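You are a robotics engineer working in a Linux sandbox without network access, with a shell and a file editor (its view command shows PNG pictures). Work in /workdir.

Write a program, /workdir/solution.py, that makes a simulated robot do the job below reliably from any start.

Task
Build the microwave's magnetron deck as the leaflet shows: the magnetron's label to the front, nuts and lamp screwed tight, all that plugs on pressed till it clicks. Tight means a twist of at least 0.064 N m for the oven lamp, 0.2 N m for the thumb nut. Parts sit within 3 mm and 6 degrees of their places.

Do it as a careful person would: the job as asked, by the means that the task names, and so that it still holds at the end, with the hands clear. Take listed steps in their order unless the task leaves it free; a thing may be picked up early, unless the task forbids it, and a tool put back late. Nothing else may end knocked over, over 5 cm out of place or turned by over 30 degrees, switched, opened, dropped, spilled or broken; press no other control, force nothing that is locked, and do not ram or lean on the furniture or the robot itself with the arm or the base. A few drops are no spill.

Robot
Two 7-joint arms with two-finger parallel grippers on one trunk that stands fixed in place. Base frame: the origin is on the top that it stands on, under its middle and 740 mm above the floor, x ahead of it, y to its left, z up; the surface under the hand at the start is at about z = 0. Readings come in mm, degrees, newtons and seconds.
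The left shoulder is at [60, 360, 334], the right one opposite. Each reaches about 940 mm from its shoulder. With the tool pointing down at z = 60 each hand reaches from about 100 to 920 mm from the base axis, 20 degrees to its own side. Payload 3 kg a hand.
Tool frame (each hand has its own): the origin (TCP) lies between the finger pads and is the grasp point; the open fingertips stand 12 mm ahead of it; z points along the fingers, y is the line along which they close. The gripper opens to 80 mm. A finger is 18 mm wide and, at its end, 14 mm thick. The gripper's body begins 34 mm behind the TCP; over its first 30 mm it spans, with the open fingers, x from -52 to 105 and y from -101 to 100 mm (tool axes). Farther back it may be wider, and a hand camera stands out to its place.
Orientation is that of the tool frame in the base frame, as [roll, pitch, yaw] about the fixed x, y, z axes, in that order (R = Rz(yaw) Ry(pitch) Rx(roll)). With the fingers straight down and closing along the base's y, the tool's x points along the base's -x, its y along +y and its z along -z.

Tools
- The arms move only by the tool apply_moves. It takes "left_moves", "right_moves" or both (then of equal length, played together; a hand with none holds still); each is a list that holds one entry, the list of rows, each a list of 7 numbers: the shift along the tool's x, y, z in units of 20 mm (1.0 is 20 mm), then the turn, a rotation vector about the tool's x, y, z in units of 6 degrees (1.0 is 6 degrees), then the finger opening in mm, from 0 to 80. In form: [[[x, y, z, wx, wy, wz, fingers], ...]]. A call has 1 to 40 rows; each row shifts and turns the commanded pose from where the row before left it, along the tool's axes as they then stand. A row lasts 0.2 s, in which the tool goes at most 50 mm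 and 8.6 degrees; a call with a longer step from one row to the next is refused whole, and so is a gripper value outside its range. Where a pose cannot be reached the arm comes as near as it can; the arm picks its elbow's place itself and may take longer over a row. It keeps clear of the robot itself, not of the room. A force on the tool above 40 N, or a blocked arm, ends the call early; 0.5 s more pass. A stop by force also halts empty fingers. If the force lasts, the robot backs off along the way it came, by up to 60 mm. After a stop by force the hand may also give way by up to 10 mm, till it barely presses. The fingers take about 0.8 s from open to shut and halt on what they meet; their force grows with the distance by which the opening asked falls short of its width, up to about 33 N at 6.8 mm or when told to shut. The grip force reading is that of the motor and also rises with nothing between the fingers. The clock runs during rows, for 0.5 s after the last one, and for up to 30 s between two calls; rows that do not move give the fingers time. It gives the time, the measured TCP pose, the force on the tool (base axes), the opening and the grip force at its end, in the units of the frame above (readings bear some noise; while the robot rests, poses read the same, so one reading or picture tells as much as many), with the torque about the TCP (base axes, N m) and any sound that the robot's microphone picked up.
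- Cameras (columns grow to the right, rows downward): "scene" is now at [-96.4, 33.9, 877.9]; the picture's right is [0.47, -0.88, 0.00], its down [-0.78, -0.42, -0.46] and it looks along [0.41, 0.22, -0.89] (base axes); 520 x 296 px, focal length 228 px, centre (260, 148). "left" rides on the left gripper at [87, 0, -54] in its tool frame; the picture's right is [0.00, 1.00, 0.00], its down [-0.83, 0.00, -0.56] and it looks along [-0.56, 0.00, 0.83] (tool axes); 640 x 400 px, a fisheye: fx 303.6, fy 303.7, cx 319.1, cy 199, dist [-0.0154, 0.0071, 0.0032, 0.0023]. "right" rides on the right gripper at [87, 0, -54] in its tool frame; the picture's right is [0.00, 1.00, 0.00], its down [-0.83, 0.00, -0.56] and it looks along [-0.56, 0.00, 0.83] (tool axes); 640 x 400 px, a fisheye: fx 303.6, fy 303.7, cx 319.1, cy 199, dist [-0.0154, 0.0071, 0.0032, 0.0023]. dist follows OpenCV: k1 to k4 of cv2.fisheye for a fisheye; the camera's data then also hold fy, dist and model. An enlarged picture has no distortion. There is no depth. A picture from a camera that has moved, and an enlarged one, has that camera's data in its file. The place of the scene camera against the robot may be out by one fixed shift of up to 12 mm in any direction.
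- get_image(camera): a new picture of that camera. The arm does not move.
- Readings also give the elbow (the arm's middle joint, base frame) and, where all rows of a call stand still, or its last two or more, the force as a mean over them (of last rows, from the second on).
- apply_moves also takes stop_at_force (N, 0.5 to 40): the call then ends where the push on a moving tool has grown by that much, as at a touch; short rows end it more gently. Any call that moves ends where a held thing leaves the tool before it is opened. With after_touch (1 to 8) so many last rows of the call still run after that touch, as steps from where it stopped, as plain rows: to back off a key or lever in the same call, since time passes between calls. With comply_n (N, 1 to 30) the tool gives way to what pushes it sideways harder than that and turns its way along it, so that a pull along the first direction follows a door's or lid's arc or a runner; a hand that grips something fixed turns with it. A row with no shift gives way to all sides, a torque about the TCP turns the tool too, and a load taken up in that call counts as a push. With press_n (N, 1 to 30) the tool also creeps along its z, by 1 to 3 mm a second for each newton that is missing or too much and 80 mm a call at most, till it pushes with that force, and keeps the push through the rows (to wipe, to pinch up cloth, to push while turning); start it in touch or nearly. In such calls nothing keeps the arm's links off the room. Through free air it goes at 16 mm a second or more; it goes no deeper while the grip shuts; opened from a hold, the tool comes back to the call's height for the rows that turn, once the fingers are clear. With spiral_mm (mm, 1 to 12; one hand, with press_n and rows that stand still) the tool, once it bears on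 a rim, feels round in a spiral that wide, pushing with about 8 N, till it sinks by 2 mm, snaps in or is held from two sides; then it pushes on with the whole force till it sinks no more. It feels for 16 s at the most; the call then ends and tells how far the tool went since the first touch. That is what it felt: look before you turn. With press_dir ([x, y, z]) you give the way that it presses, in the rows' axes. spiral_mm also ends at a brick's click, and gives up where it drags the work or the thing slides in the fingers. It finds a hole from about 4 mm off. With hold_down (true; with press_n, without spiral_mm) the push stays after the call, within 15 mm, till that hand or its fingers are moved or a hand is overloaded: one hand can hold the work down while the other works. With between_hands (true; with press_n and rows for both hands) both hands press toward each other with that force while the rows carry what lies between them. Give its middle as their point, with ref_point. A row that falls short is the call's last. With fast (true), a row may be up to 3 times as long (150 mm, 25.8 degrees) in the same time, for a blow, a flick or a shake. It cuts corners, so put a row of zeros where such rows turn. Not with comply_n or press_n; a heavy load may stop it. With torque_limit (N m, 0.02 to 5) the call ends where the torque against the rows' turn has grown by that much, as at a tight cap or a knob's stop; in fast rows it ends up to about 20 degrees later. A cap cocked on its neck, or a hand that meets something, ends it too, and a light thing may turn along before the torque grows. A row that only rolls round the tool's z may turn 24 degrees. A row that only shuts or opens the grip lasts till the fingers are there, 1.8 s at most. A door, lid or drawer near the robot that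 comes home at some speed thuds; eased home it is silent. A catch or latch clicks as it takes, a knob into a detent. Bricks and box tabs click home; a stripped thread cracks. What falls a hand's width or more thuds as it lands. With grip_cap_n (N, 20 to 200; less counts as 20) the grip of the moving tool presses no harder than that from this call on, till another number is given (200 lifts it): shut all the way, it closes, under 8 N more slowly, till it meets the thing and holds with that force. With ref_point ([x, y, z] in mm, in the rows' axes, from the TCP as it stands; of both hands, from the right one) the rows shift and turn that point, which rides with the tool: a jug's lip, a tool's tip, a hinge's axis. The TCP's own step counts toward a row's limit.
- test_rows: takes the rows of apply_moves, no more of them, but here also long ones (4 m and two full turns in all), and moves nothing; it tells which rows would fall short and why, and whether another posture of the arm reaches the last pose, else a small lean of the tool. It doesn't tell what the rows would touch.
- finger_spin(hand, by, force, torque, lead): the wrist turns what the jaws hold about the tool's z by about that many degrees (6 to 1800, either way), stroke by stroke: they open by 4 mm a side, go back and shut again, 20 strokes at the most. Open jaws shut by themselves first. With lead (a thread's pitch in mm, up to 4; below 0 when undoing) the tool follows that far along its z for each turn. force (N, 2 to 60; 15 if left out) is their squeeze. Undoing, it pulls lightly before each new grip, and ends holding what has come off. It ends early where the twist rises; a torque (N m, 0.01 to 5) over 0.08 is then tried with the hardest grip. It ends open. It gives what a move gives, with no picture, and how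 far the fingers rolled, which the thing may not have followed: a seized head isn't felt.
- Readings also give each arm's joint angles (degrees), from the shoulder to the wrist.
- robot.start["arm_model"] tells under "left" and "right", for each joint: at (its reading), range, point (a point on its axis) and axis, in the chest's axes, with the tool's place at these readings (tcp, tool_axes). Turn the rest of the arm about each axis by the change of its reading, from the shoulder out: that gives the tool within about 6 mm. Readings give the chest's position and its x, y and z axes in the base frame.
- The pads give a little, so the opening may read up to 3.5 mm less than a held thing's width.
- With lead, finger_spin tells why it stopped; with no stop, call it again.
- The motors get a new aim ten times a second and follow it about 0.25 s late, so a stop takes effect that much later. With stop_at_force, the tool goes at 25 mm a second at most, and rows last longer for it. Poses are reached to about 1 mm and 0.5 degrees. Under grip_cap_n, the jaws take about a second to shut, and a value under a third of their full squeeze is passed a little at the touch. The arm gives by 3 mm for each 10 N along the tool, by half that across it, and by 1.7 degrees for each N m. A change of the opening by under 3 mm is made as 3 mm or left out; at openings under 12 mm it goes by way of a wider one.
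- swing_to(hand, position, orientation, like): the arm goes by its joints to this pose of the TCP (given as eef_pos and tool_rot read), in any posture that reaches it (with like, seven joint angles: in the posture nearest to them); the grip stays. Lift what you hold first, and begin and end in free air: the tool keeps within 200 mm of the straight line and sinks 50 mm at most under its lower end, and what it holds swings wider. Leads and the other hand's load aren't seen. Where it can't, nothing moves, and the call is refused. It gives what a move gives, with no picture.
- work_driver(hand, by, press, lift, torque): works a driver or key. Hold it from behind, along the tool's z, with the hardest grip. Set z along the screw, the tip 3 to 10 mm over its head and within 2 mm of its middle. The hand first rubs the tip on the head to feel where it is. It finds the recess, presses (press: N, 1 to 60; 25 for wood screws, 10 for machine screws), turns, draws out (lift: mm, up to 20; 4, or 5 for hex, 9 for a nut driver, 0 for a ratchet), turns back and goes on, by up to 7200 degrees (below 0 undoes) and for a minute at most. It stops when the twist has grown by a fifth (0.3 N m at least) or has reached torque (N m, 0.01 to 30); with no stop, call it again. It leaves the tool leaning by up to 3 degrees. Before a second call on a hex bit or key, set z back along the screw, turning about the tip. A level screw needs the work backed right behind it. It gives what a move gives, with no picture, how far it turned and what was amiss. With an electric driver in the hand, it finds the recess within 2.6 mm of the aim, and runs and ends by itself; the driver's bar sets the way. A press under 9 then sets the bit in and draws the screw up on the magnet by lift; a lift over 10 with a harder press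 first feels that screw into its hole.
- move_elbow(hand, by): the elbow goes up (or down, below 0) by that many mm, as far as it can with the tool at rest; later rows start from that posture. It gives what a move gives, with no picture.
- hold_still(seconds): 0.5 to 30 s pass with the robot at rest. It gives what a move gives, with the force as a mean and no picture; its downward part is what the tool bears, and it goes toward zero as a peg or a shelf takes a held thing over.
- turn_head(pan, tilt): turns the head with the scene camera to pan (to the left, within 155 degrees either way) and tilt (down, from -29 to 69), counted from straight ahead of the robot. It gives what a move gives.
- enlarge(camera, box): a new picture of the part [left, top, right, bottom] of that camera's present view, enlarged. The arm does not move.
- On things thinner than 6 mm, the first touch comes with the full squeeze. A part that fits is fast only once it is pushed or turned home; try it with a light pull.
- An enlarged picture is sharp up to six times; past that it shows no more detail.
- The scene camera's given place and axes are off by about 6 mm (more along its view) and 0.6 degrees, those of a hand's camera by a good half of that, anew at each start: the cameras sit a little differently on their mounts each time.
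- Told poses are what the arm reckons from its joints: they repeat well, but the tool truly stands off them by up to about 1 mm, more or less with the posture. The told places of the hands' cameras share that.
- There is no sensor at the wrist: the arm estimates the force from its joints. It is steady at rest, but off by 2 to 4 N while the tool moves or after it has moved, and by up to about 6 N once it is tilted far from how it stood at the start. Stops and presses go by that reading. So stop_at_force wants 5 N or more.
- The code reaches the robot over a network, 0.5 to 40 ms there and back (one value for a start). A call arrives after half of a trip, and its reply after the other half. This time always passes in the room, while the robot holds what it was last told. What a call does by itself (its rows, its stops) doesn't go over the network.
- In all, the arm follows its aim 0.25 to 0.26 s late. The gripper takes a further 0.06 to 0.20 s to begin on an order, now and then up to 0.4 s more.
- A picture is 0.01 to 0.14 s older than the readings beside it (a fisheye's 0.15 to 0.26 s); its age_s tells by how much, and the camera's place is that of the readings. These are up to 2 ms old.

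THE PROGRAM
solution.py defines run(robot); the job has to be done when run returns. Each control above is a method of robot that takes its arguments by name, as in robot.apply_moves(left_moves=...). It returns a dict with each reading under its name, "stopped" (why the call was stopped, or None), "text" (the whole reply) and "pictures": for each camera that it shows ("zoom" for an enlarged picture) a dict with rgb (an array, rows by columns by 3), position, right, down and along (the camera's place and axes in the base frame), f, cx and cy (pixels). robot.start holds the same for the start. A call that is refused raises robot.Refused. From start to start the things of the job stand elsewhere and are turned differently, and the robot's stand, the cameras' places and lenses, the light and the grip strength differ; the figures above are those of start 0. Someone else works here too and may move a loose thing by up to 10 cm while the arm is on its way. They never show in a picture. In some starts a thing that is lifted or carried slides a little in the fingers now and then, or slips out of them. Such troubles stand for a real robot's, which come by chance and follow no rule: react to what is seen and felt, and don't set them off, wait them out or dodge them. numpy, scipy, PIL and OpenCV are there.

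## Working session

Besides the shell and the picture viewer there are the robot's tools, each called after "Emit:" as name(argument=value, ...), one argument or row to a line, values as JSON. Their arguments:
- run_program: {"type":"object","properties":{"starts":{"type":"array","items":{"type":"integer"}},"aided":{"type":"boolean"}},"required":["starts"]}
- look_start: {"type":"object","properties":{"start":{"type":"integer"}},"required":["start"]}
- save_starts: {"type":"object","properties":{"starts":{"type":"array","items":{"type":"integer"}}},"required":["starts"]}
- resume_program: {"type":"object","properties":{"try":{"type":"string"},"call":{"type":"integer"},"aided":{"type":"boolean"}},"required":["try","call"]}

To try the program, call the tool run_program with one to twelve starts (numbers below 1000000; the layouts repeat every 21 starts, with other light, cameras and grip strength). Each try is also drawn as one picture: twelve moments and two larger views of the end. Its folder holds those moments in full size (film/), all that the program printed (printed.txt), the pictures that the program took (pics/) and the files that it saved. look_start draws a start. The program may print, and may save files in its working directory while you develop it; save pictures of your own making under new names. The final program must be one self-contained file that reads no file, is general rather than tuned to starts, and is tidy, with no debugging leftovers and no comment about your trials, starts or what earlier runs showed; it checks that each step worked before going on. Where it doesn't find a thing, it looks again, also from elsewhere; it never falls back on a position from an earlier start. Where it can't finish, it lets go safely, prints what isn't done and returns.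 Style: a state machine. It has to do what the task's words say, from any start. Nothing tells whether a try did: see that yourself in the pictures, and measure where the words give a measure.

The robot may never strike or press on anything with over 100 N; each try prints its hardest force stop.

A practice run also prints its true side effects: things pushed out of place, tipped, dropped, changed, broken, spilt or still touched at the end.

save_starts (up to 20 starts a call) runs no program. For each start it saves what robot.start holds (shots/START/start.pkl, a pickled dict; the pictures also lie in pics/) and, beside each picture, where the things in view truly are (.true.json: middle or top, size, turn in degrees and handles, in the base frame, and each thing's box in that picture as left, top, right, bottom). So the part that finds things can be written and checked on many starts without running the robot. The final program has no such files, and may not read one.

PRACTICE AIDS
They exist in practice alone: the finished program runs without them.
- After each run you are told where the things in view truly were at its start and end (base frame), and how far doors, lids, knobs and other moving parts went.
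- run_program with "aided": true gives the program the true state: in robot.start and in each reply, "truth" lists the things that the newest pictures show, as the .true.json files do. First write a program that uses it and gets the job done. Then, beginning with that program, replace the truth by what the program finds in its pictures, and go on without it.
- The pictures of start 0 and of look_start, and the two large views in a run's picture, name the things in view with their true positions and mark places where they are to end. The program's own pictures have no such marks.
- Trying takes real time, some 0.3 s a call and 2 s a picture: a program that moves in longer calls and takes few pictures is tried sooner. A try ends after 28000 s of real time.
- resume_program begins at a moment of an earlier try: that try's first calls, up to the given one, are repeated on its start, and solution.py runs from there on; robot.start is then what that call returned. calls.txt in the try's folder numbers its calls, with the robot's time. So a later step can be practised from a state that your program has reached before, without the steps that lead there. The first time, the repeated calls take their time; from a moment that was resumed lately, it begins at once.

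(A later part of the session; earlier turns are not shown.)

View /tmp/m.png

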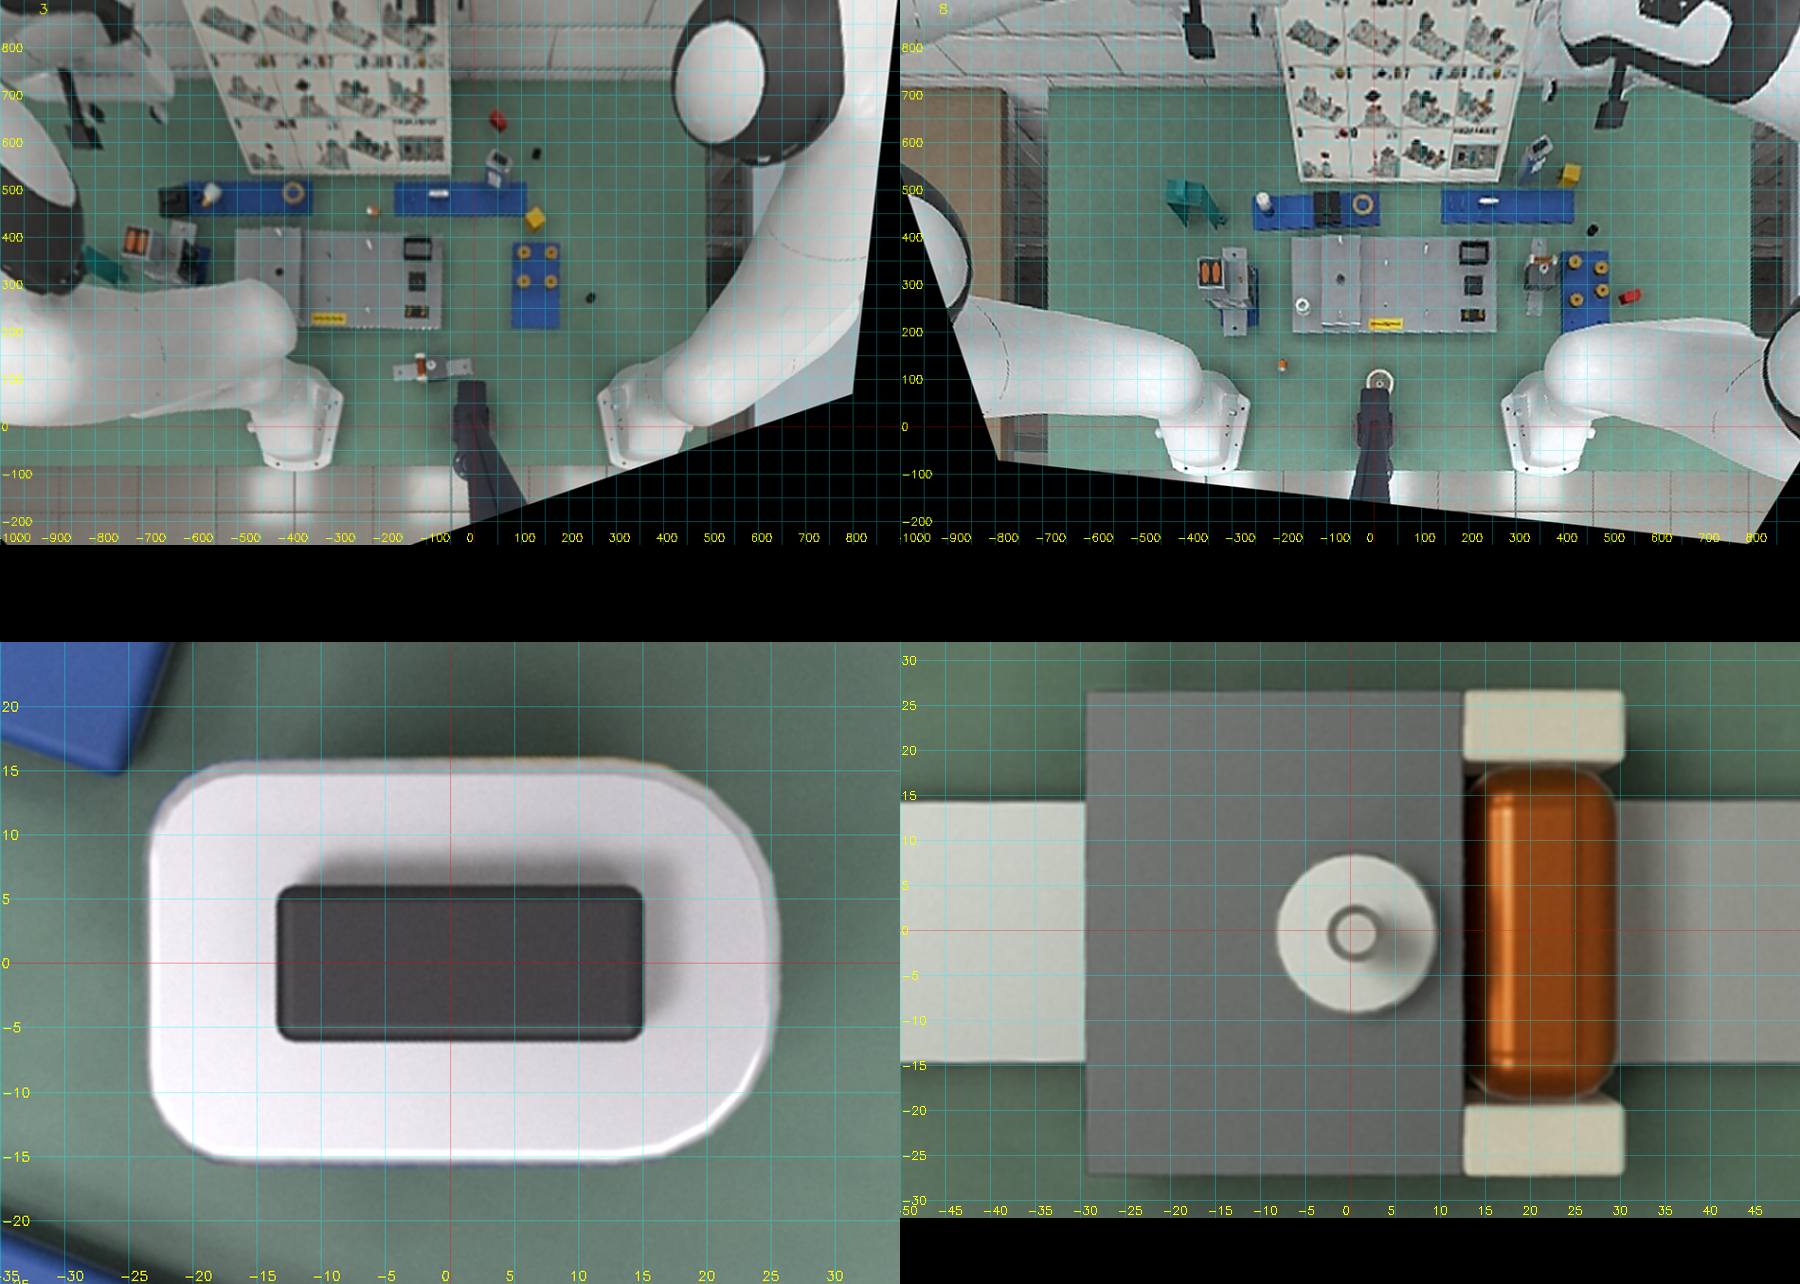

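```bash
cd /workdir/dev; cat src/a_geom.py src/c_fit.py
```

```text
import itertools
from dataclasses import dataclass, field

import cv2
import numpy as np
from scipy.spatial import ConvexHull
from scipy.spatial.transform import Rotation

# ---------------------------------------------------------------------------
# Rigid motions (4 x 4 matrices; mm and degrees)
# ---------------------------------------------------------------------------

X, Y, Z = np.eye(3)


def unit(v):
    v = np.asarray(v, float)
    return v / np.maximum(np.linalg.norm(v, axis=-1, keepdims=True), 1e-12)


def frame(position=(0, 0, 0), axes=None):
    pose = np.eye(4)
    pose[:3, 3] = position
    if axes is not None:
        pose[:3, :3] = axes
    return pose


def shift(x=0.0, y=0.0, z=0.0):
    return frame((x, y, z))


def turn(axis, degrees=1.0):
    return frame(axes=cv2.Rodrigues(np.radians(np.asarray(axis, float) * degrees))[0])


def inv(pose):
    return frame(-pose[:3, 3] @ pose[:3, :3], pose[:3, :3].T)


def move(pose, points):
    return np.asarray(points, float) @ pose[:3, :3].T + pose[:3, 3]


def rotvec(pose):
    return Rotation.from_matrix(pose[:3, :3]).as_rotvec(degrees=True)


def angle(a, b):
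    return float(np.degrees(np.arccos(np.clip(np.dot(unit(a), unit(b)), -1, 1))))


def gap(a, b):
    """Distance and angle between two poses."""
    cosine = (np.sum(a[:3, :3] * b[:3, :3]) - 1) / 2
    return float(np.linalg.norm(a[:3, 3] - b[:3, 3])), float(np.degrees(np.arccos(np.clip(cosine, -1, 1))))


def nudge(pose, step, pivot=(0, 0, 0)):
    """The pose shifted by step[:3] and turned by step[3:6] about its own point `pivot`, along the outer axes."""
    centre = move(pose, pivot)
    return frame(centre + step[:3]) @ turn(step[3:6]) @ frame(-centre) @ pose


def blend(a, b, share):
    return frame(a[:3, 3] + (b[:3, 3] - a[:3, 3]) * share, a[:3, :3]) @ turn(rotvec(inv(a) @ b), share)


def align(a, b):
    """The smallest turn that takes direction a to direction b."""
    axis = np.cross(a, b)
    if np.linalg.norm(axis) < 1e-9:
        axis = np.cross(a, X if abs(unit(a)[0]) < 0.9 else Y)
    return turn(unit(axis), angle(a, b))


# ---------------------------------------------------------------------------
# Shapes: every thing is a set of convex solids
# ---------------------------------------------------------------------------

class Solid:
    """The hull of `points`, grown by `rounding`. `weight` says how far its edges count in a picture."""

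    def __init__(self, points, colour=None, rounding=0.0, weight=1.0, coarse=None):
        self.points = np.asarray(points, float)
        self.colour, self.rounding, self.weight = colour, rounding, weight
        self.corners = self.points if coarse is None else coarse
        planes = ConvexHull(self.corners).equations
        self.planes = planes[np.unique(planes.round(4), axis=0, return_index=True)[1]] - [0, 0, 0, rounding]
        self.centre = (self.points.min(0) + self.points.max(0)) / 2
        self.radius = np.linalg.norm(self.points - self.centre, axis=1).max() + 2 * rounding

    def distance(self, points):
        return (points @ self.planes[:, :3].T + self.planes[:, 3]).max(-1)

    def blocks(self, eye, points, slack):
        """Which sight lines from `eye` to `points` cut more than `slack` into this solid."""
        normals = self.planes[:, :3]
        start = normals @ eye + self.planes[:, 3] + slack
        rate = (points - eye) @ normals.T
        cut = -start / np.where(np.abs(rate) < 1e-9, 1e-9, rate)
        entry = np.where(rate <= -1e-9, cut, 0).max(1)
        return entry < np.minimum(np.where(rate > -1e-9, cut, 1).min(1), 1)


def span(size):
    return (-size / 2, size / 2) if np.isscalar(size) else size


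def box(x, y, z, colour=None, rounding=0.0, weight=1.0, at=(0, 0)):
    """Each side is a centred length or a (from, to) pair."""
    sides = [(span(s)[0] + rounding, span(s)[1] - rounding) for s in (x, y, z)]
    return Solid(np.array(list(itertools.product(*sides))) + [*at, 0], colour, rounding, weight)


def lathe(profile, colour=None, at=(0, 0), weight=1.0, stretch=(0, 0), scale=(1, 1), pose=np.eye(4)):
    """A convex profile of (radius, z) turned about z; `stretch` pulls the quarters apart into a rounded oblong."""
    def points(count):
        around = (np.arange(count) + 0.5) * 2 * np.pi / count
        ring = np.column_stack([np.cos(around), np.sin(around)])
        grow = 1 / np.cos(np.pi / count) ** 0.7
        return move(pose, np.vstack([np.column_stack([ring * r * grow * scale + np.sign(ring) * stretch + at,
                                                      np.full(count, z)]) for r, z in profile]))
    return Solid(points(40), colour, 0.0, weight, points(12))


def cylinder(radius, z, colour=None, **more):
    return lathe([(radius, span(z)[0]), (radius, span(z)[1])], colour, **more)


def hole(radius, z, facing=1, colour=None, **more):
    """The rim of a hole, or a round mark, in the face at height z."""
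    return cylinder(radius, (z - 0.8 * facing, z + 0.03 * facing), colour, **more)


def patch(x, y, z, facing=1, colour=None, **more):
    """The rim of an oblong opening, or a label, in the face at height z."""
    return box(x, y, (z - 0.8 * facing, z + 0.03 * facing), colour, **more)


class Shape:
    """Solids with sample points along their edges and over their faces."""

    def __init__(self, solids, spacing=1.5):
        self.solids = solids
        corners = np.vstack([s.corners + sign * s.rounding for s in solids for sign in (-1, 1)])
        self.low, self.high = corners.min(0), corners.max(0)
        self.centre = (self.low + self.high) / 2
        self.radius = np.linalg.norm(corners - self.centre, axis=1).max()
        self.corners = corners[ConvexHull(corners).vertices]
        self.centres = np.array([s.centre for s in solids])
        self.radii = np.array([s.radius for s in solids])
        self.spacing = spacing
        self._edges = self._faces = None

    def distance(self, points, within=np.inf):
        """Signed distance of the points from the shape (a lower bound), cut off at `within`."""
        result = np.full(len(points), float(within))
        for solid in self.solids:
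            near = ((points - solid.centre) ** 2).sum(1) < (solid.radius + within) ** 2
            if near.any():
                result[near] = np.minimum(result[near], solid.distance(points[near]))
        return result

    def hides(self, eye, points, slack=0.25, owner=None):
        """Which of the points can't be seen from `eye` for this shape."""
        hidden = np.zeros(len(points), bool)
        rays = unit(points - eye)
        offsets = self.centres - eye
        near = (offsets ** 2).sum(1) - np.maximum(rays @ offsets.T, 0) ** 2 < (self.radii - min(slack, 0)) ** 2
        for index in np.flatnonzero(near.any(0)):
            test = near[:, index] & ~hidden
            if owner is not None:
                test &= owner != index
            if test.any():
                hidden[test] = self.solids[index].blocks(eye, points[test], slack)
        return hidden

    @property
    def edges(self):
        if self._edges is None:
            rows = []
            for index, solid in enumerate(self.solids):
                if not solid.weight:
                    continue
                hull = ConvexHull(solid.points)
                normals = hull.equations[:, :3]
                for face, (corners, others) in enumerate(zip(hull.simplices, hull.neighbors)):
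                    for k, other in enumerate(others):
                        bend = normals[face] @ normals[other]
                        if other < face or bend > 0.99999:
                            continue
                        ends = np.delete(corners, k)
                        a, b = solid.points[ends]
                        length = np.linalg.norm(b - a)
                        count = max(1, round(length / self.spacing))
                        weight = solid.weight * min(1.0, length / self.spacing)
                        crease = (bend < 0.5) / (1 + 3 * solid.rounding)
                        for share in (np.arange(count) + 0.5) / count:
                            rows.append([*(a + (b - a) * share), *((b - a) / length), *normals[face], *normals[other],
                                         solid.rounding, weight, crease, index, *ends, share])
            self._edges = np.array(rows)
        return self._edges

    @property
    def faces(self):
        """Points on the outer surface: positions, normals, and the index of the solid of each."""
        if self._faces is None:
            random = np.random.default_rng(0)
            rows = []
            for index, solid in enumerate(self.solids):
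                hull = ConvexHull(solid.points)
                triangles = solid.points[hull.simplices]
                areas = np.linalg.norm(np.cross(*(triangles[:, 1:] - triangles[:, :1]).swapaxes(0, 1)), axis=1) / 2
                marks = np.arange(0.5, areas.sum() / (1.6 * self.spacing) ** 2) * (1.6 * self.spacing) ** 2
                picked = np.searchsorted(np.cumsum(areas), marks)
                normals = hull.equations[picked, :3]
                points = np.einsum('nk,nkj->nj', random.dirichlet([1, 1, 1], len(picked)), triangles[picked])
                rows.append(np.column_stack([points + normals * solid.rounding, normals, np.full(len(picked), index)]))
            rows = np.vstack(rows)
            probes = rows[:, :3] + rows[:, 3:6] * 0.01
            buried = np.any([(s.distance(probes) < 0) & (rows[:, 6] != i) for i, s in enumerate(self.solids)], axis=0)
            rows = random.permutation(rows[~buried])
            self._faces = rows[:, :3], rows[:, 3:6], rows[:, 6].astype(int)
        return self._faces

    def contour(self, eye):
        """Edge samples in sight from `eye`: points, tangents, weights, and their rows in `edges`."""
        edges = self.edges
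        sight = eye - edges[:, :3]
        first, second = (edges[:, 6:9] * sight).sum(1) > 0, (edges[:, 9:12] * sight).sum(1) > 0
        rows = np.flatnonzero((first != second) | (first & (edges[:, 14] > 0)))
        edges, sight, outline = edges[rows], sight[rows], (first != second)[rows]
        outward = unit(edges[:, 6:9] + edges[:, 9:12])
        side = np.cross(edges[:, 3:6], unit(sight))
        side_on = np.linalg.norm(side, axis=1)
        side = unit(side) * np.sign((side * outward).sum(1))[:, None]
        points = edges[:, :3] + np.where(outline[:, None], side, outward) * edges[:, 12:13]
        weights = edges[:, 13] * np.where(outline, 1.0, 0.7 * edges[:, 14]) * side_on
        keep = (side_on > 0.15) & ~self.hides(eye, points, owner=edges[:, 15])
        return points[keep], edges[keep, 3:6], weights[keep], rows[keep]
# ---------------------------------------------------------------------------
# Pictures, and fitting shapes to their edges
# ---------------------------------------------------------------------------

class View:
    """An enlarged (pinhole) picture. `pose` is the camera's; `cover` lists (shape, pose) of what may block it."""

    def __init__(self, picture, correction=np.eye(4)):
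        axes = np.column_stack([picture['right'], picture['down'], picture['along']])
        self.told = frame(picture['position'], Rotation.from_matrix(axes).as_matrix())
        self.pose = self.told @ correction
        self.rgb = np.ascontiguousarray(picture['rgb'])
        self.f = float(picture['f'])
        self.middle = np.array([picture['cx'], picture['cy']], float) - 0.5
        self.size = np.array(self.rgb.shape[1::-1])
        self.cover = []
        self.cache = {}

    def pixels(self, points):
        """Points in the camera's frame to pixels."""
        return points[..., :2] / np.maximum(points[..., 2:], 1.0) * self.f + self.middle

    def project(self, points):
        return self.pixels(move(inv(self.pose), points))

    def inside(self, pixels, border=2):
        return ((pixels > border) & (pixels < self.size - 1 - border)).all(-1)

    def cast(self, pixels, height):
        """Where the rays of these pixels meet the level plane at `height`."""
        flat = (np.asarray(pixels, float) - self.middle) / self.f
        rays = np.concatenate([flat, np.ones(flat.shape[:-1] + (1,))], -1) @ self.pose[:3, :3].T
        return self.pose[:3, 3] + rays * ((height - self.pose[2, 3]) / np.minimum(rays[..., 2], -1e-3))[..., None]

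    def smooth(self, level):
        if ('smooth', level) not in self.cache:
            image = self.rgb.astype(np.float32)
            if level:
                image = cv2.resize(image, None, fx=0.5 ** level, fy=0.5 ** level, interpolation=cv2.INTER_AREA)
            self.cache['smooth', level] = cv2.GaussianBlur(image, (0, 0), 0.9 if level == 0 else 0.7)
        return self.cache['smooth', level]

    def clear(self, points, others=()):
        """Which points in the base frame lie in the picture with nothing in front of them."""
        seen = self.inside(self.project(points))
        for shape, pose in (*self.cover, *others):
            if seen.any():
                back = inv(pose)
                seen[seen] = ~shape.hides(move(back, self.pose[:3, 3]), move(back, points[seen]), slack=-0.3)
        return seen

    def edge_offsets(self, pixels, normals, reach):
        """Up to three colour edges along each normal: their offsets in pixels, and their strengths."""
        level = int(np.clip(np.ceil(np.log2(reach / 9)), 0, 3))
        zoom = 2 ** level
        steps = np.arange(-np.ceil(reach / zoom) - 2, np.ceil(reach / zoom) + 3)
        line = (pixels[:, None] + 0.5) / zoom - 0.5 + steps[:, None] * normals[:, None]
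        along = normals[:, None, ::-1] * [1.5, -1.5]
        profile = sum(cv2.remap(self.smooth(level), (line + k * along).astype(np.float32), None, cv2.INTER_LINEAR,
                                borderMode=cv2.BORDER_REPLICATE) for k in (-1, 0, 1)) / 3
        slope = np.linalg.norm(profile[:, 2:] - profile[:, :-2], axis=2) / 2
        before, here, after = slope[:, :-2], slope[:, 1:-1], slope[:, 2:]
        strength = np.where((here >= before) & (here > after) & (here > 2.0), here, 0)
        place = steps[2:-2] + (before - after) / np.minimum(2 * (before - 2 * here + after), -1e-6)
        best = np.argsort(-strength, axis=1)[:, :3]
        strength = np.take_along_axis(strength, best, 1)
        return np.where(strength > 0, np.take_along_axis(place, best, 1) * zoom, 0), strength


class Sighting:
    """One shape in one picture: its edge samples and the picture's edges near them."""

    def __init__(self, view, shape, others=()):
        self.view, self.shape, self.others = view, shape, others

    def sample(self, relative):
        points, tangents, weights, rows = self.shape.contour(inv(relative)[:3, 3])
        self.whole = weights.sum()
        seen = self.view.clear(move(self.view.pose @ relative, points), self.others)
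        self.points, self.tangents, self.weights, self.rows = points[seen], tangents[seen], weights[seen], rows[seen]

    def normals_at(self, relative):
        pixels = self.view.pixels(move(relative, self.points))
        ahead = self.view.pixels(move(relative, self.points + 0.1 * self.tangents))
        return pixels, unit(ahead - pixels)[:, ::-1] * [1, -1]

    def search(self, relative, reach):
        self.pixels, self.normals = self.normals_at(relative)
        self.offsets = self.strength = np.zeros((0, 3))
        self.reach = 1.0
        if len(self.points):
            self.reach = max(2.5, reach * self.view.f / np.median(move(relative, self.points)[:, 2]))
            self.offsets, self.strength = self.view.edge_offsets(self.pixels, self.normals, self.reach)

    def equations(self, relative):
        """Misses in pixels, their weights, and how they change with a twist of the shape in the camera's frame."""
        points = move(relative, self.points)
        misses = self.offsets - ((self.view.pixels(points) - self.pixels) * self.normals).sum(1)[:, None]
        merit = np.sqrt(self.strength) / (1 + (misses / (0.35 * self.reach)) ** 2)
        rows, best = np.arange(len(points)), merit.argmax(1)
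        misses, strength = misses[rows, best], self.strength[rows, best]
        self.agree = np.maximum(0, 1 - (misses / self.reach) ** 2) ** 2 / (1 + (misses / (0.3 * self.reach)) ** 2)
        self.agree *= strength / (strength + 4)
        self.misses = misses
        pull = np.column_stack([self.normals, -(self.normals * points[:, :2]).sum(1) / points[:, 2]])
        pull *= self.view.f / points[:, 2:]
        return misses, self.agree * self.weights, np.hstack([pull, np.radians(np.cross(points, pull))])


def twist(pose):
    turned = pose[:3, :3]
    return np.r_[pose[:3, 3], np.degrees(turned - turned.T)[[2, 0, 1], [1, 2, 0]] / 2]


def adjust(sightings, relatives, spread, reaches):
    """Finds the unknowns (zero, give or take `spread`) for which relatives(unknowns) lays the shapes on the edges."""
    spread = np.asarray(spread, float)
    unknowns = np.zeros(len(spread))
    for reach in reaches:
        now = relatives(unknowns)
        nudged = [relatives(unknowns + step) for step in np.eye(len(spread)) * 1e-3]
        chains = [np.column_stack([twist(other[i] @ inv(pose)) for other in nudged]) / 1e-3 for i, pose in enumerate(now)]
        for sighting, relative in zip(sightings, now):
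            sighting.sample(relative)
            sighting.search(relative, reach)
        for _ in range(4):
            matrix, vector = np.diag(spread ** -2), -unknowns / spread ** 2
            for sighting, relative, chain in zip(sightings, relatives(unknowns), chains):
                misses, weights, change = sighting.equations(relative)
                change = change @ chain
                weights = weights / (0.6 * sighting.reach) ** 2
                matrix += change.T @ (change * weights[:, None])
                vector += change.T @ (misses * weights)
            unknowns = unknowns + np.linalg.solve(matrix, vector)
    return unknowns, np.linalg.inv(matrix)
```

```bash
cd /workdir/dev; cat kin.py ex.py models.py meas.py pfit.py
```

```text
import numpy as np
D3,A4,D5,A7,D7=316.,82.5,384.,88.,207.
SIGN={'left':np.array([-1,1,-1,-1,-1,-1,-1.]),'right':np.array([1,1,1,-1,1,-1,1.])}
OFFS=np.array([0,0,0,0,0,180.,0])
SH={'left':np.array([60,360,334.]),'right':np.array([60,-360,334.])}
LIM=np.array([[-164,164],[-99,99],[-164,164],[6,174],[-164,164],[-33,179],[-209,119.]])
FLIP=np.diag([-1.,-1,1])
def rx(a):
    c,s=np.cos(np.radians(a)),np.sin(np.radians(a)); return np.array([[1,0,0],[0,c,-s],[0,s,c]])
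def rzb(q):
    c,s=np.cos(q),np.sin(q); R=np.zeros(np.shape(q)+(3,3)); R[...,0,0]=c;R[...,1,1]=c;R[...,0,1]=-s;R[...,1,0]=s;R[...,2,2]=1; return R
DH=[(0,0,0),(0,-90,0),(0,90,D3),(A4,90,0),(-A4,-90,D5),(0,90,0),(A7,90,D7)]
def fk(h,q):
    q=np.radians(np.asarray(q,float)*SIGN[h]+OFFS); R=np.broadcast_to(np.eye(3),q.shape[:-1]+(3,3)); p=np.zeros(q.shape[:-1]+(3,))+SH[h]; out=[]
    for i,(a,al,d) in enumerate(DH):
        p=p+R[...,0]*a; R=R@rx(al)@rzb(q[...,i]); p=p+R[...,2]*d; out.append((p,R))
    out[-1]=(p,R@FLIP)
    return out
def ik(h,p,R,step=2.):
    q7=np.radians(np.arange(LIM[6,0],LIM[6,1],step)*SIGN[h][6])
    R6=R@FLIP@rzb(-q7)@rx(-90)
    w=p-SH[h]-D7*R[:,2]-A7*R6[...,0]
    a,b=np.hypot(D3,A4),np.hypot(D5,A4)
    with np.errstate(invalid='ignore'):
        q4=np.arccos((a*a+b*b-(w*w).sum(-1))/(2*a*b))+np.arctan2(D3,A4)+np.arctan2(D5,A4)-2*np.pi
        c,s=np.cos(q4),np.sin(q4)
        ux=A4-A4*c-D3*s; uz=-D5+A4*s-D3*c
        v=-np.einsum('nji,nj->ni',R6,w)
        s5=np.arcsin(v[:,2]/ux)
    out=[]
    for q5 in(s5,np.pi-s5):
        q6=np.arctan2(uz,ux*np.cos(q5))-np.arctan2(v[:,1],v[:,0])
        R3=R6@np.swapaxes(rx(90)@rzb(q4)@rx(-90)@rzb(q5)@rx(90)@rzb(q6),1,2)
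        for sg in(1,-1):
            q2=sg*np.arccos(np.clip(R3[:,2,2],-1,1)); q1=np.arctan2(sg*R3[:,1,2],sg*R3[:,0,2]); q3=np.arctan2(sg*R3[:,2,1],-sg*R3[:,2,0])
            out.append(np.column_stack([q1,q2,q3,q4,q5,q6,q7]))
    q=(np.degrees(np.vstack(out))-OFFS)*SIGN[h]
    mid=LIM.mean(1); q=(q-mid+180)%360-180+mid
    return q[((q>LIM[:,0])&(q<LIM[:,1])).all(1)]
def margin(q): return np.minimum(q-LIM[:,0],LIM[:,1]-q).min(-1)
def best(h,p,R,near=None):
    q=ik(h,np.array(p,float),R)
    if not len(q): return None
    m=np.minimum(q-LIM[:,0],LIM[:,1]-q); f=fk(h,q)
    c=(np.exp(-m/12)).sum(1)*3-f[3][0][:,2]/200+np.abs(q[:,0])/200+np.abs(q[:,4])/200
    if near is not None: c+=np.abs(q-near).sum(1)/400
    return q[np.argmin(c)]
if __name__=='__main__':
    import pickle,time
    from scipy.spatial.transform import Rotation as Rot
    for s in range(3):
      d=pickle.load(open(f'/workdir/shots/{s}/start.pkl','rb'))
      for h in('left','right'):
        m=d['arm_model'][h]; p,R=fk(h,m['at'])[6]; print(p-d[h+'_eef_pos'],np.abs(R-np.array(m['tool_axes']).T).max(),m['range']==LIM.tolist())
        t=time.time(); q=ik(h,p,R); t=time.time()-t; print(len(q),np.abs(fk(h,q)[6][0]-p).max(),np.abs(fk(h,q)[6][1]-R).max(),t,best(h,p,R).round(),m['at'])
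    D=np.diag([-1.,1,-1])
    for z in (20,60,150,250):
      print(z,[(r,None if best('left',[60+r,360,z],D) is None else int(margin(ik('left',np.array([60+r,360,z]),D)).max())) for r in [100,130,160,190,220,250,280,310,340,740,760,780,800]])
"""exploration helpers"""
import numpy as np, time, json
from scipy.spatial.transform import Rotation as Rot
CAM_P=np.array([87.,0,-54]); 
_a=np.array([-0.5612,0,0.8277]); _a/=np.linalg.norm(_a)
CAM_R=np.column_stack([[0,1,0],np.cross(_a,[0,1,0]),_a])
def Rz(d): return Rot.from_euler('z',d,degrees=True).as_matrix()
def Ry(d): return Rot.from_euler('y',d,degrees=True).as_matrix()
def Rx(d): return Rot.from_euler('x',d,degrees=True).as_matrix()
DOWN=np.diag([-1.,1,-1])
class X:
    def __init__(s,robot):
        s.r=robot; s.last=robot.start; s.open={h:robot.start.get(h+'_opening',80) for h in('left','right')}; s.t0=time.time(); s.truth={}
        for h in s.open:
            if s.open[h]>79: s.open[h]=80
    def call(s,name,**k):
        t=time.time()
        r=getattr(s.r,name)(**k)
        if 'left_eef_pos' in r: s.last=r
        if r.get('stopped'): print('  stopped',name,r['stopped'])
        s.dt=time.time()-t
        return r
    def pose(s,h):
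        return np.array(s.last[h+'_eef_pos']),Rot.from_euler('xyz',s.last[h+'_tool_rot'],degrees=True).as_matrix()
    def rows(s,h,way,op=None,v=40,w=8):
        p,R=s.pose(h); op=s.open[h] if op is None else op; rows=[]
        for p1,R1 in way:
            p1=np.array(p1,float); R1=R if R1 is None else R1
            rv=Rot.from_matrix(R.T@R1).as_rotvec()
            n=max(1,int(np.ceil(max(np.linalg.norm(p1-p)/v,np.degrees(np.linalg.norm(rv))/w))))
            d=(p1-p)/n; dR=Rot.from_rotvec(rv/n).as_matrix()
            for i in range(n):
                rows.append([*(R.T@d/20),*(np.degrees(rv/n)/6),op]); R=R@dR
            p=p1
        return [[float(x) for x in r] for r in rows]
    def go(s,h,*way,op=None,v=40,w=8,**k):
        rows=s.rows(h,way,op,v,w)
        if op is not None: s.open[h]=op
        for i in range(0,len(rows),40):
            r=s.call('apply_moves',**{h+'_moves':[rows[i:i+40]]},**k)
            if r['stopped']: break
        p,R=s.pose(h)
        e=np.linalg.norm(p-way[-1][0])
        if e>3: print('  off by',round(e,1),h,p,s.last[h+'_joint angles'])
        return r
    def swing(s,h,p,R,like=None):
        k=dict(hand=h,position=[float(x) for x in p],orientation=[float(x) for x in Rot.from_matrix(R).as_euler('xyz',degrees=True)])
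        if like is not None: k['like']=[float(x) for x in like]
        return s.call('swing_to',**k)
    def viewpose(s,target,yaw,tilt,dist):
        """camera axis through target; yaw of tool; tilt = angle of the optical axis from the vertical"""
        R=Rz(yaw)@DOWN@Ry(34.14-tilt)
        a=R@CAM_R[:,2]
        return np.array(target,float)-a*dist-R@CAM_P,R
    def zoom(s,h,target,size):
        p,R=s.pose(h); c=CAM_R.T@(R.T@(np.array(target,float)-p)-CAM_P)
        th=np.arctan2(np.hypot(c[0],c[1]),c[2]); u=np.array([319.1,199])+303.6*th*c[:2]/max(1e-9,np.hypot(c[0],c[1]))
        r=max(size/2/np.linalg.norm(c)*303.6,50)
        b=[max(0,u[0]-r),max(0,u[1]-r),min(640,u[0]+r),min(400,u[1]+r)]
        return s.call('enlarge',camera=h,box=[int(x) for x in b])
    def show(s,h):
        l=s.last
        print(h,l['time_s'],l[h+'_eef_pos'],l[h+'_tool_rot'],'F',l[h+'_force'],'op',l[h+'_opening'],l[h+'_gripper_force'],'q',l[h+'_joint angles'],'dt %.1f'%s.dt)
    def sw(s,h,p,R):
        import kin
        q=kin.best(h,p,R,np.array(s.last[h+'_joint angles']))
        if q is None: print('unreachable',h,p); return None
        t=s.last['time_s']
        try: r=s.swing(h,p,R,q)
        except s.r.Refused as e: print('refused',h,p,e); return None
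        print('sw',h,np.round(p),'like',q.round(),'got',np.round(s.last[h+'_joint angles']),'err',(s.pose(h)[0]-p).round(1),'t %.1f %.1f'%(s.last['time_s']-t,s.dt))
        return r
    def campose(s,eye,target,up):
        a=np.array(target,float)-eye; a/=np.linalg.norm(a); r=np.cross(a,up); r/=np.linalg.norm(r)
        R=np.column_stack([r,np.cross(a,r),a])@CAM_R.T
        return np.array(eye,float)-R@CAM_P,R
    def snap(s,name,h,target,size):
        import pickle
        r=s.zoom(h,target,size); z=dict(r['pictures']['zoom']); z['state']={k:v for k,v in s.last.items() if k not in('pictures','text')}; z['hand']=h; z['truth']=r.get('truth')
        pickle.dump(z,open(name+'.pkl','wb'))
        from PIL import Image; Image.fromarray(z['rgb']).save(name+'.png')
        return z
    def survey(s):
        th={}
        def add(r):
            for t in r.get('truth') or []: th[(t['name'],tuple(t['centre']))]=t
        add(s.r.start)
        s.sw('left',[300,700,350],Rz(50)@DOWN); add(s.call('get_image',camera='left'))
        s.sw('right',[300,-600,350],Rz(-50)@DOWN); add(s.call('get_image',camera='right'))
        add(s.call('get_image',camera='scene'))
        s.things=list(th.values()); return s.things
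    def safe(s,h,p,R,zmin=150):
        import kin
        q=kin.best(h,p,R,np.array(s.last[h+'_joint angles']))
        if q is None or kin.margin(q)<6: return None
        f=kin.fk(h,q)
        pts=[p+R@np.array(a) for a in([0,0,12],[100,0,-50],[0,100,-40],[0,-100,-40],[-52,0,-45])]
        big=[f[3][0],f[4][0],p-R[:,2]*207]
        for a,m in [(a,0) for a in pts]+[(a,70) for a in big]:
            if a[2]<zmin+m or a[0]>720-m: return None
            if a[0]+m>490+a[2]*.3 and a[2]<400+m and -200<a[1]<600: return None
            if np.hypot(a[0]-60,a[1]-kin.SH[h][1])<140+m and a[2]<480: return None
            if np.hypot(a[0],a[1])<120+m: return None
            if np.hypot(a[0]-60,a[1]+kin.SH[h][1])<230+m: return None
        return q
"""parametric models for offline fitting"""
import numpy as np
exec(open('/workdir/dev/src/a_geom.py').read()); exec(open('/workdir/dev/src/c_fit.py').read())
class P(dict):
    __getattr__=dict.__getitem__
M={}
def model(spacing,**init):
    def deco(f): M[f.__name__]=(f,P(init),spacing); return f
    return deco
@model(3,L=430,W=200,z0=9,z=12,wx=-110,ww=80,wl=182,wz=36,cr=12,ci=9.5,cz=39,sy=75,wr=8,wsz=40,sz=59,lx=-190,ly=-50,lr0=15,lz0=15,lr=13,lz=34,li=7.5,px=-18,py=45,pr=3,pz=27,mx=65,my=68,mz=45,
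   bx=-18,by=-83.5,bw=70,bh=22,hx=165,hy=60,hw=58,hh=40,hz=34,hi=52,hj=34,ry=-5,rw=36,rz=24,sx=7,sw=4,sh=9,fy=-66,fw=50,fh=26,fz=16,cx=14.5,cw=6,co=8.3,cin=5.6,ctz=26,rx=165,fx=165,sr=3)
def deck(p):
    s=[box(p.L,p.W,(p.z0,p.z),'metal',.8),box(p.ww,p.wl,(p.z,p.wz),'metal',.8,at=(p.wx,0)),cylinder(p.cr,(p.wz,p.cz),'metal',at=(p.wx,0)),hole(p.ci,p.cz,at=(p.wx,0)),
       cylinder(p.lr0,(p.z,p.lz0),'white',at=(p.lx,p.ly)),cylinder(p.lr,(p.lz0,p.lz),'white',at=(p.lx,p.ly)),hole(p.li,p.lz,at=(p.lx,p.ly)),
       patch(p.bw,p.bh,p.z,1,'yellow',at=(p.bx,p.by)),box(p.hw,p.hh,(p.z,p.hz),'black',.3,at=(p.hx,p.hy)),patch(p.hi,p.hj,p.hz,at=(p.hx,p.hy)),
       box(p.rw,p.rw,(p.z,p.rz),'black',.3,at=(p.rx,p.ry)),box(p.fw,p.fh,(p.z,p.fz),'black',.3,at=(p.fx,p.fy))]
    for k in(-1,1):
        s+=[cylinder(p.wr,(p.wz,p.wsz),'metal',at=(p.wx,k*p.sy)),cylinder(p.sr,(p.wsz,p.sz),'metal',at=(p.wx,k*p.sy)),cylinder(p.pr,(p.z,p.pz),'metal',at=(p.px,k*p.py)),
            cylinder(p.sr,(p.z,p.mz),'metal',at=(p.mx,k*p.my)),patch(p.sw,p.sh,p.rz,at=(p.rx+k*p.sx,p.ry))]
        s+=[box(p.cw,sorted((j*p.cin,j*p.co)),(p.fz,p.ctz),'brass',at=(p.fx+k*p.cx,p.fy)) for j in(-1,1)]
    return s

SIDE=turn(Y,90)
@model(1,r=9,h=12,i=3.6)
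def grommet(p): return [cylinder(p.r,(0,p.h),'black'),hole(p.i,p.h,weight=.5),hole(p.i,0,-1,weight=.5)]
@model(1.5,r=20.3,h=4,i=13)
def gasket(p): return [cylinder(p.r,(0,p.h),'brass'),hole(p.i,p.h),hole(p.i,0,-1)]
@model(1,r=12.7,z=5,h=15,i=3.3,b=8)
def nut(p): return [cylinder(p.r,(p.z,p.h),'brass'),cylinder(p.b,(0,p.z),'brass'),hole(p.i,p.h),hole(p.i,0,-1)]
@model(1,r=9.5,z=7,h=22,i=4.7,k=2.8,t=25)
def cutout(p): return [cylinder(p.r,(0,p.z),'metal'),cylinder(p.r,(p.z,p.h),'orange'),cylinder(p.k,(p.h,p.t),'black'),hole(p.i,0,-1)]
@model(1.5,a=30,b=28,h=32,px=7,pt=1,pw=5,pl=8)
def relay(p): return [box(p.a,p.b,(0,p.h),'yellow',1.2)]+[box(p.pt,p.pw,(-p.pl,0),'brass',at=(k*p.px,0)) for k in(-1,1)]
@model(1.5,a=36,b=20,z=9,c=36,d=19,h=19)
def boot(p): return [box(p.a,p.b,(0,p.z),'red',.3),box(p.c,p.d,(p.z,p.h),'red',2.)]
@model(1,r=5.1,l=19,c=10.5)
def fuse(p): return [cylinder(p.r,z,c,pose=SIDE) for z,c in(((-p.l,-p.c),'metal'),((-p.c,p.c),'white'),((p.c,p.l),'metal'))]
@model(1.5,r0=4,z1=3,r1=6.8,z2=18,z3=26,r=12.5,z4=44,r5=9,z5=51,r6=4,h=54)
def lamp(p): return [lathe([(p.r0,0),(p.r1,p.z1),(p.r1,p.z2)],'brass'),lathe([(p.r1,p.z2),(p.r,p.z3),(p.r,p.z4),(p.r5,p.z5),(p.r6,p.h)],'white')]
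@model(2,a=56,b=64,z=11,c=16,d=40,h=23)
def lid(p): return [box(p.a,p.b,(0,p.z),'black',.6),box(p.c,p.d,(p.z,p.h),'black',1.8)]
@model(2,r=27,h=28,i=21.5,hr=7,hz=14,hi=3.2,t=2)
def wheel(p): return [cylinder(p.r,(0,p.t),'white'),cylinder(p.r,(p.h-p.t,p.h),'white'),hole(p.i,p.h),cylinder(p.r-1,(p.t,p.h-p.t),'white',weight=.3)]
@model(2,a=25,b=16,r=11,z=80,c=28,d=12,h=89,lw=26,l0=28,l1=58)
def capacitor(p): return [cylinder(p.r,(0,p.z),'metal',stretch=(p.a-p.r,p.b-p.r)),box(p.c,p.d,(p.z,p.h),'black',1.2)]+[patch(p.lw,(p.l0,p.l1),k*p.b,k) and box(p.lw,sorted((k*(p.b-.8),k*(p.b+.05))),(p.l0,p.l1),'white') for k in(-1,1)]
@model(2.5,a=44,b=72,t=3,z=86,c=34,d=16,h=100,ly=45,lr=8,lz=6,li=3.6)
def duct(p):
    s=[box(p.a,p.b,(p.z-p.t,p.z),'teal',.3),box(p.c,p.d,(p.z,p.h),'teal',1.8)]
    for k in(-1,1): s+=[box(p.a,sorted((k*p.b/2,k*(p.b/2-p.t))),(0,p.z-p.t),'teal',.3),cylinder(p.lr,(0,p.lz),'teal',at=(0,k*p.ly)),hole(p.li,p.lz,at=(0,k*p.ly))]
    return s
@model(2.5,fw=32,fl=164,ft=3,hy=68,hr=4,bw=54,y0=-29,y1=12,z0=3,bz=33,cr=8.5,cz=39,sr=3,h=53,kx=19,kw=54,ky=30,kz0=3,kz=34,oy=29,oz0=4,oz=32)
def motor(p):
    s=[box(p.fw,p.fl,(0,p.ft),'metal',.3),box(p.bw,(p.y0,p.y1),(p.z0,p.bz),'iron'),cylinder(p.cr,(p.bz,p.cz),'metal'),lathe([(p.sr,p.cz),(p.sr,p.h-1),(p.sr-1,p.h)],'metal'),box(2*p.kx,(p.y1,p.oy),(p.oz0,p.oz),'orange',4,weight=.5)]
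    for k in(-1,1): s+=[hole(p.hr,p.ft,at=(0,k*p.hy)),box(sorted((k*p.kx,k*p.kw/2)),(p.y1,p.ky),(p.kz0,p.kz),'white',.8)]
    return s
@model(3,fw=48,fl=180,ft=3,hy=75,hr=4,bw=86,bl=74,z0=3,bz=53,x0=-43,x1=5,fb=56,h=83,px=30,pr=4,pz=59,ox=10,oa=7,ob=20,iw=42,il=50,ar=8,az=-22)
def magnetron(p):
    c=(p.x0+p.x1)/2
    s=[box(p.fw,p.fl,(0,p.ft),'metal'),box(p.bw,p.bl,(p.z0,p.bz),'metal'),box((p.x0,p.x1),p.fb,(p.bz,p.h),'metal',1.5),cylinder(p.pr,(p.bz,p.pz),'brass',at=(p.px,0)),patch(p.iw,p.il,p.h,1,'black',at=(c,0)),cylinder(p.ar,(p.az,0),'metal',weight=0)]
    for k in(-1,1): s+=[hole(p.hr,p.ft,at=(0,k*p.hy)),hole(1,p.h+.05,1,'orange',at=(c+k*p.ox,0),scale=(p.oa,p.ob))]
    return s

def finger(p,w,k):
    f=lambda a,b: sorted((k*(w/2+a),k*(w/2+b)))
    return [lathe([(p.r,v) for v in f(p.y0,p.y1)],'black',stretch=(p.a-p.r,(p.z1-p.z0)/2-p.r),pose=shift(p.x,0,(p.z0+p.z1)/2)@turn(X,-90)),
            lathe([(p.r,v) for v in f(p.y1,p.y2)],'grey',stretch=(p.a-p.r,(p.z1-p.z0)/2-p.r),pose=shift(p.x,0,(p.z0+p.z1)/2)@turn(X,-90))]
def finger(p,w,k):
    f=lambda a,b: sorted((k*(w/2+a),k*(w/2+b)))
    out=[(p.xa,p.z0),(p.xb,p.z0),(p.xa,p.z1-p.c),(p.xb,p.z1-p.c),(p.xa-p.c,p.z1),(p.xb+p.c,p.z1)]
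    return [Solid([(x,y,z) for x,z in out for y in f(p.y0,p.y1)],'black'),Solid([(x,y,z) for x,z in out for y in f(p.y1,p.y2)],'grey'),
            Solid([(x,y,p.z0) for x in(p.xa,p.xb) for y in f(8.4,16)]+[(x,y,-24) for x in(10.5,-10.5) for y in f(18.5,26)],weight=0),box(21,f(12.5,26),(-34,-23),weight=0)]
FP=dict(xa=8.8,xb=-8.8,z0=-6.5,z1=11,c=2.5,y0=0,y1=10,y2=14.8)
for w in(20,40,80):
    M[f'fingers{w}']=((lambda p,w=w:finger(p,w,1)+finger(p,w,-1)),P(FP),.7)
import numpy as np, cv2, pickle, json
from scipy.spatial.transform import Rotation as Rot
def load(f):
    if f.endswith('.pkl'): return pickle.load(open(f,'rb'))
    z=json.load(open(f[:-4]+'.json')); z={k:(np.array(v) if isinstance(v,list) else v) for k,v in z.items()}; z['rgb']=cv2.imread(f)[...,::-1].copy(); return z
def proj(z,P):
    R=np.column_stack([z['right'],z['down'],z['along']]); c=(np.asarray(P,float)-z['position'])@R
    return c[...,:2]/c[...,2:]*z['f']+[z['cx']-.5,z['cy']-.5]
def rect(z,o,u,v,ur,vr,size=600,step=10,name=''):
    o,u,v=[np.array(a,float) for a in(o,u,v)]
    s=size/max(ur[1]-ur[0],vr[1]-vr[0]); W,H=int((ur[1]-ur[0])*s),int((vr[1]-vr[0])*s)
    U,V=np.meshgrid(ur[0]+(np.arange(W)+.5)/s,vr[1]-(np.arange(H)+.5)/s)
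    m=proj(z,o+U[...,None]*u+V[...,None]*v).astype(np.float32)
    im=cv2.remap(np.ascontiguousarray(z['rgb'][...,::-1]),m[...,0],m[...,1],cv2.INTER_CUBIC)
    g=im.copy()
    for a in np.arange(np.ceil(ur[0]/step)*step,ur[1],step):
        X=int((a-ur[0])*s); cv2.line(g,(X,0),(X,H),(0,0,255) if a==0 else (255,255,0),1)
    for a in np.arange(np.ceil(vr[0]/step)*step,vr[1],step):
        Y=int((vr[1]-a)*s); cv2.line(g,(0,Y),(W,Y),(0,0,255) if a==0 else (255,255,0),1)
    im=cv2.addWeighted(im,.7,g,.3,0)
    k=1 if step*s>30 else 2
    for a in np.arange(np.ceil(ur[0]/step/k)*step*k,ur[1],step*k): cv2.putText(im,'%g'%(a+0),(int((a-ur[0])*s)-8,H-4),0,.38,(0,255,255),1)
    for a in np.arange(np.ceil(vr[0]/step/k)*step*k,vr[1],step*k): cv2.putText(im,'%g'%(a+0),(1,int((vr[1]-a)*s)+4),0,.38,(0,255,255),1)
    cv2.putText(im,name,(40,14),0,.5,(0,255,255),1)
    return im
def tool(z,h):
    s=z['state']; return np.array(s[h+'_eef_pos']),Rot.from_euler('xyz',s[h+'_tool_rot'],degrees=True).as_matrix()
"""offline: fit model parameters, object poses, hand-eye corrections"""
from models import *
import pickle,glob,os
from mont import mont
def loadv(f,corr=None):
    z=pickle.load(open(f,'rb')); v=View(z); v.hand=z['hand']; v.name=f; v.state=z['state']; v.truth=z.get('truth')
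    v.tool=frame(v.state[v.hand+'_eef_pos'],Rotation.from_euler('xyz',v.state[v.hand+'_tool_rot'],degrees=True).as_matrix())
    v.start=int(f.split('start')[1].split('/')[0])
    if corr is not None: v.pose=v.told@corr[v.start,v.hand]
    return v
def draw(s,rel,crop=True):
    im=s.view.rgb[...,::-1].copy(); s.sample(rel); px=s.view.pixels(move(rel,s.points))
    if not len(px): return im
    lo=px.min(0)-15; hi=px.max(0)+15; c=(lo+hi)/2; r=min(320,(hi-lo).max()/2); k=320/r
    A=np.array([[k,0,320-k*c[0]],[0,k,320-k*c[1]]]); im=cv2.warpAffine(im,A,(640,640),flags=cv2.INTER_CUBIC); px=px*k+A[:,2]
    for q in px: cv2.circle(im,tuple((q*16).astype(int)),14,(255,0,255),-1,cv2.LINE_AA,4)
    return im[::-1,::-1].copy()
def pfit(name,groups,reaches,fix=(),calib=None,sig=2.,vs=(.4,.06),p=None,psig=(5,5,5,5,5,5),show=True):
    """groups: list of [pose, views]; calib: dict to be estimated"""
    f,p0,sp=M[name]; p=P(p or p0); keys=[k for k in p if k not in fix]
    views=[(gi,v) for gi,g in enumerate(groups) for v in g[1]]
    ck=sorted({(v.start,v.hand) for g,v in views}) if calib is not None else []
    nk,ng,nv=len(keys),len(groups),len(views); N=nk+6*(ng+nv+len(ck))
    x=np.zeros(N); base=np.array([p[k] for k in keys],float)
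    spread=np.r_[[sig]*nk,list(psig)*ng,([vs[0]]*3+[vs[1]]*3)*nv,[3,3,3,.4,.4,.4]*len(ck)]
    def rel(x,i):
        gi,v=views[i]; o=nk+6*gi; w=nk+6*(ng+i); C=v.pose
        if ck: c=nk+6*(ng+nv+ck.index((v.start,v.hand))); C=v.pose@nudge(np.eye(4),x[c:c+6])
        return inv(C@nudge(np.eye(4),x[w:w+6]))@nudge(groups[gi][0],x[o:o+6])
    for ri,reach in enumerate(reaches):
        free=reach>0; reach=abs(reach)
        q=P(p); q.update(zip(keys,base+x[:nk])); sh=Shape(f(q),sp); E=sh.edges; si=E[:,15].astype(int); off=np.cumsum([0]+[len(s.points) for s in sh.solids])[si]
        def pts(sol):
            V=np.vstack([s.points for s in sol]); return V[off+E[:,16].astype(int)]*(1-E[:,18:19])+V[off+E[:,17].astype(int)]*E[:,18:19]
        P0=pts(sh.solids); dP=np.zeros((len(E),3,nk))
        if free:
          for j,k in enumerate(keys):
            q2=P(q); q2[k]+=.01; dP[...,j]=(pts(f(q2))-P0)/.01
        S=[Sighting(v,sh) for g,v in views]; ch=[]
        for i,s in enumerate(S):
            r=rel(x,i); s.sample(r); s.search(r,reach); s.p0=s.points.copy(); c=np.zeros((6,N)); gi,v=views[i]
            idx=list(range(nk+6*gi,nk+6*gi+6))+list(range(nk+6*(ng+i),nk+6*(ng+i)+6))
            if ck: o=nk+6*(ng+nv+ck.index((v.start,v.hand))); idx+=list(range(o,o+6))
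            for j in idx: y=x.copy(); y[j]+=1e-3; c[:,j]=twist(rel(y,i)@inv(r))/1e-3
            ch.append(c)
        x0=x.copy()
        for it in range(5):
            A=np.diag(spread**-2.); b=-x/spread**2
            for i,s in enumerate(S):
                s.points=s.p0+dP[s.rows]@(x-x0)[:nk]; r=rel(x,i); m,w,J=s.equations(r); Jf=J@ch[i]; Jf[:,:nk]=np.einsum('nj,njk->nk',J[:,:3]@r[:3,:3],dP[s.rows])
                w=w/(.6*s.reach)**2; A+=Jf.T@(Jf*w[:,None]); b+=Jf.T@(m*w)
            if not free: b[:nk]=0
            x=x+np.linalg.solve(A,b)
    sd=np.sqrt(np.diag(np.linalg.inv(A))); q=P(p); q.update(zip(keys,base+x[:nk]))
    if show: print(name,' '.join('%s=%.2f%s'%(k,q[k],'?' if sd[j]>.25 else '') for j,k in enumerate(keys)))
    for gi,g in enumerate(groups):
        T=nudge(g[0],x[nk+6*gi:nk+6*gi+6]); g.append(T)
        if show: print('  pose',T[:3,3].round(2),Rotation.from_matrix(T[:3,:3]).as_euler('xyz',degrees=True).round(2),'n',len(g[1]))
    d=x[nk+6*ng:nk+6*(ng+nv)].reshape(-1,6)
    if show: print('  view rms',np.sqrt((d**2).mean(0)).round(2),'agree',np.round([(s.agree*s.weights).sum()/max(1e-9,s.weights.sum()) for s in S],2))
    for j,k in enumerate(ck):
        o=nk+6*(ng+nv+j); calib[k]=calib.get(k,np.eye(4))@nudge(np.eye(4),x[o:o+6]); print('  calib',k,twist(calib[k]).round(2),sd[o:o+6].round(2))
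    sh=Shape(f(q),sp); ims=[draw(Sighting(v,sh),rel(x,i)) for i,(g,v) in enumerate(views)]
    for g in groups: g[0]=g.pop()
    return q,ims
```

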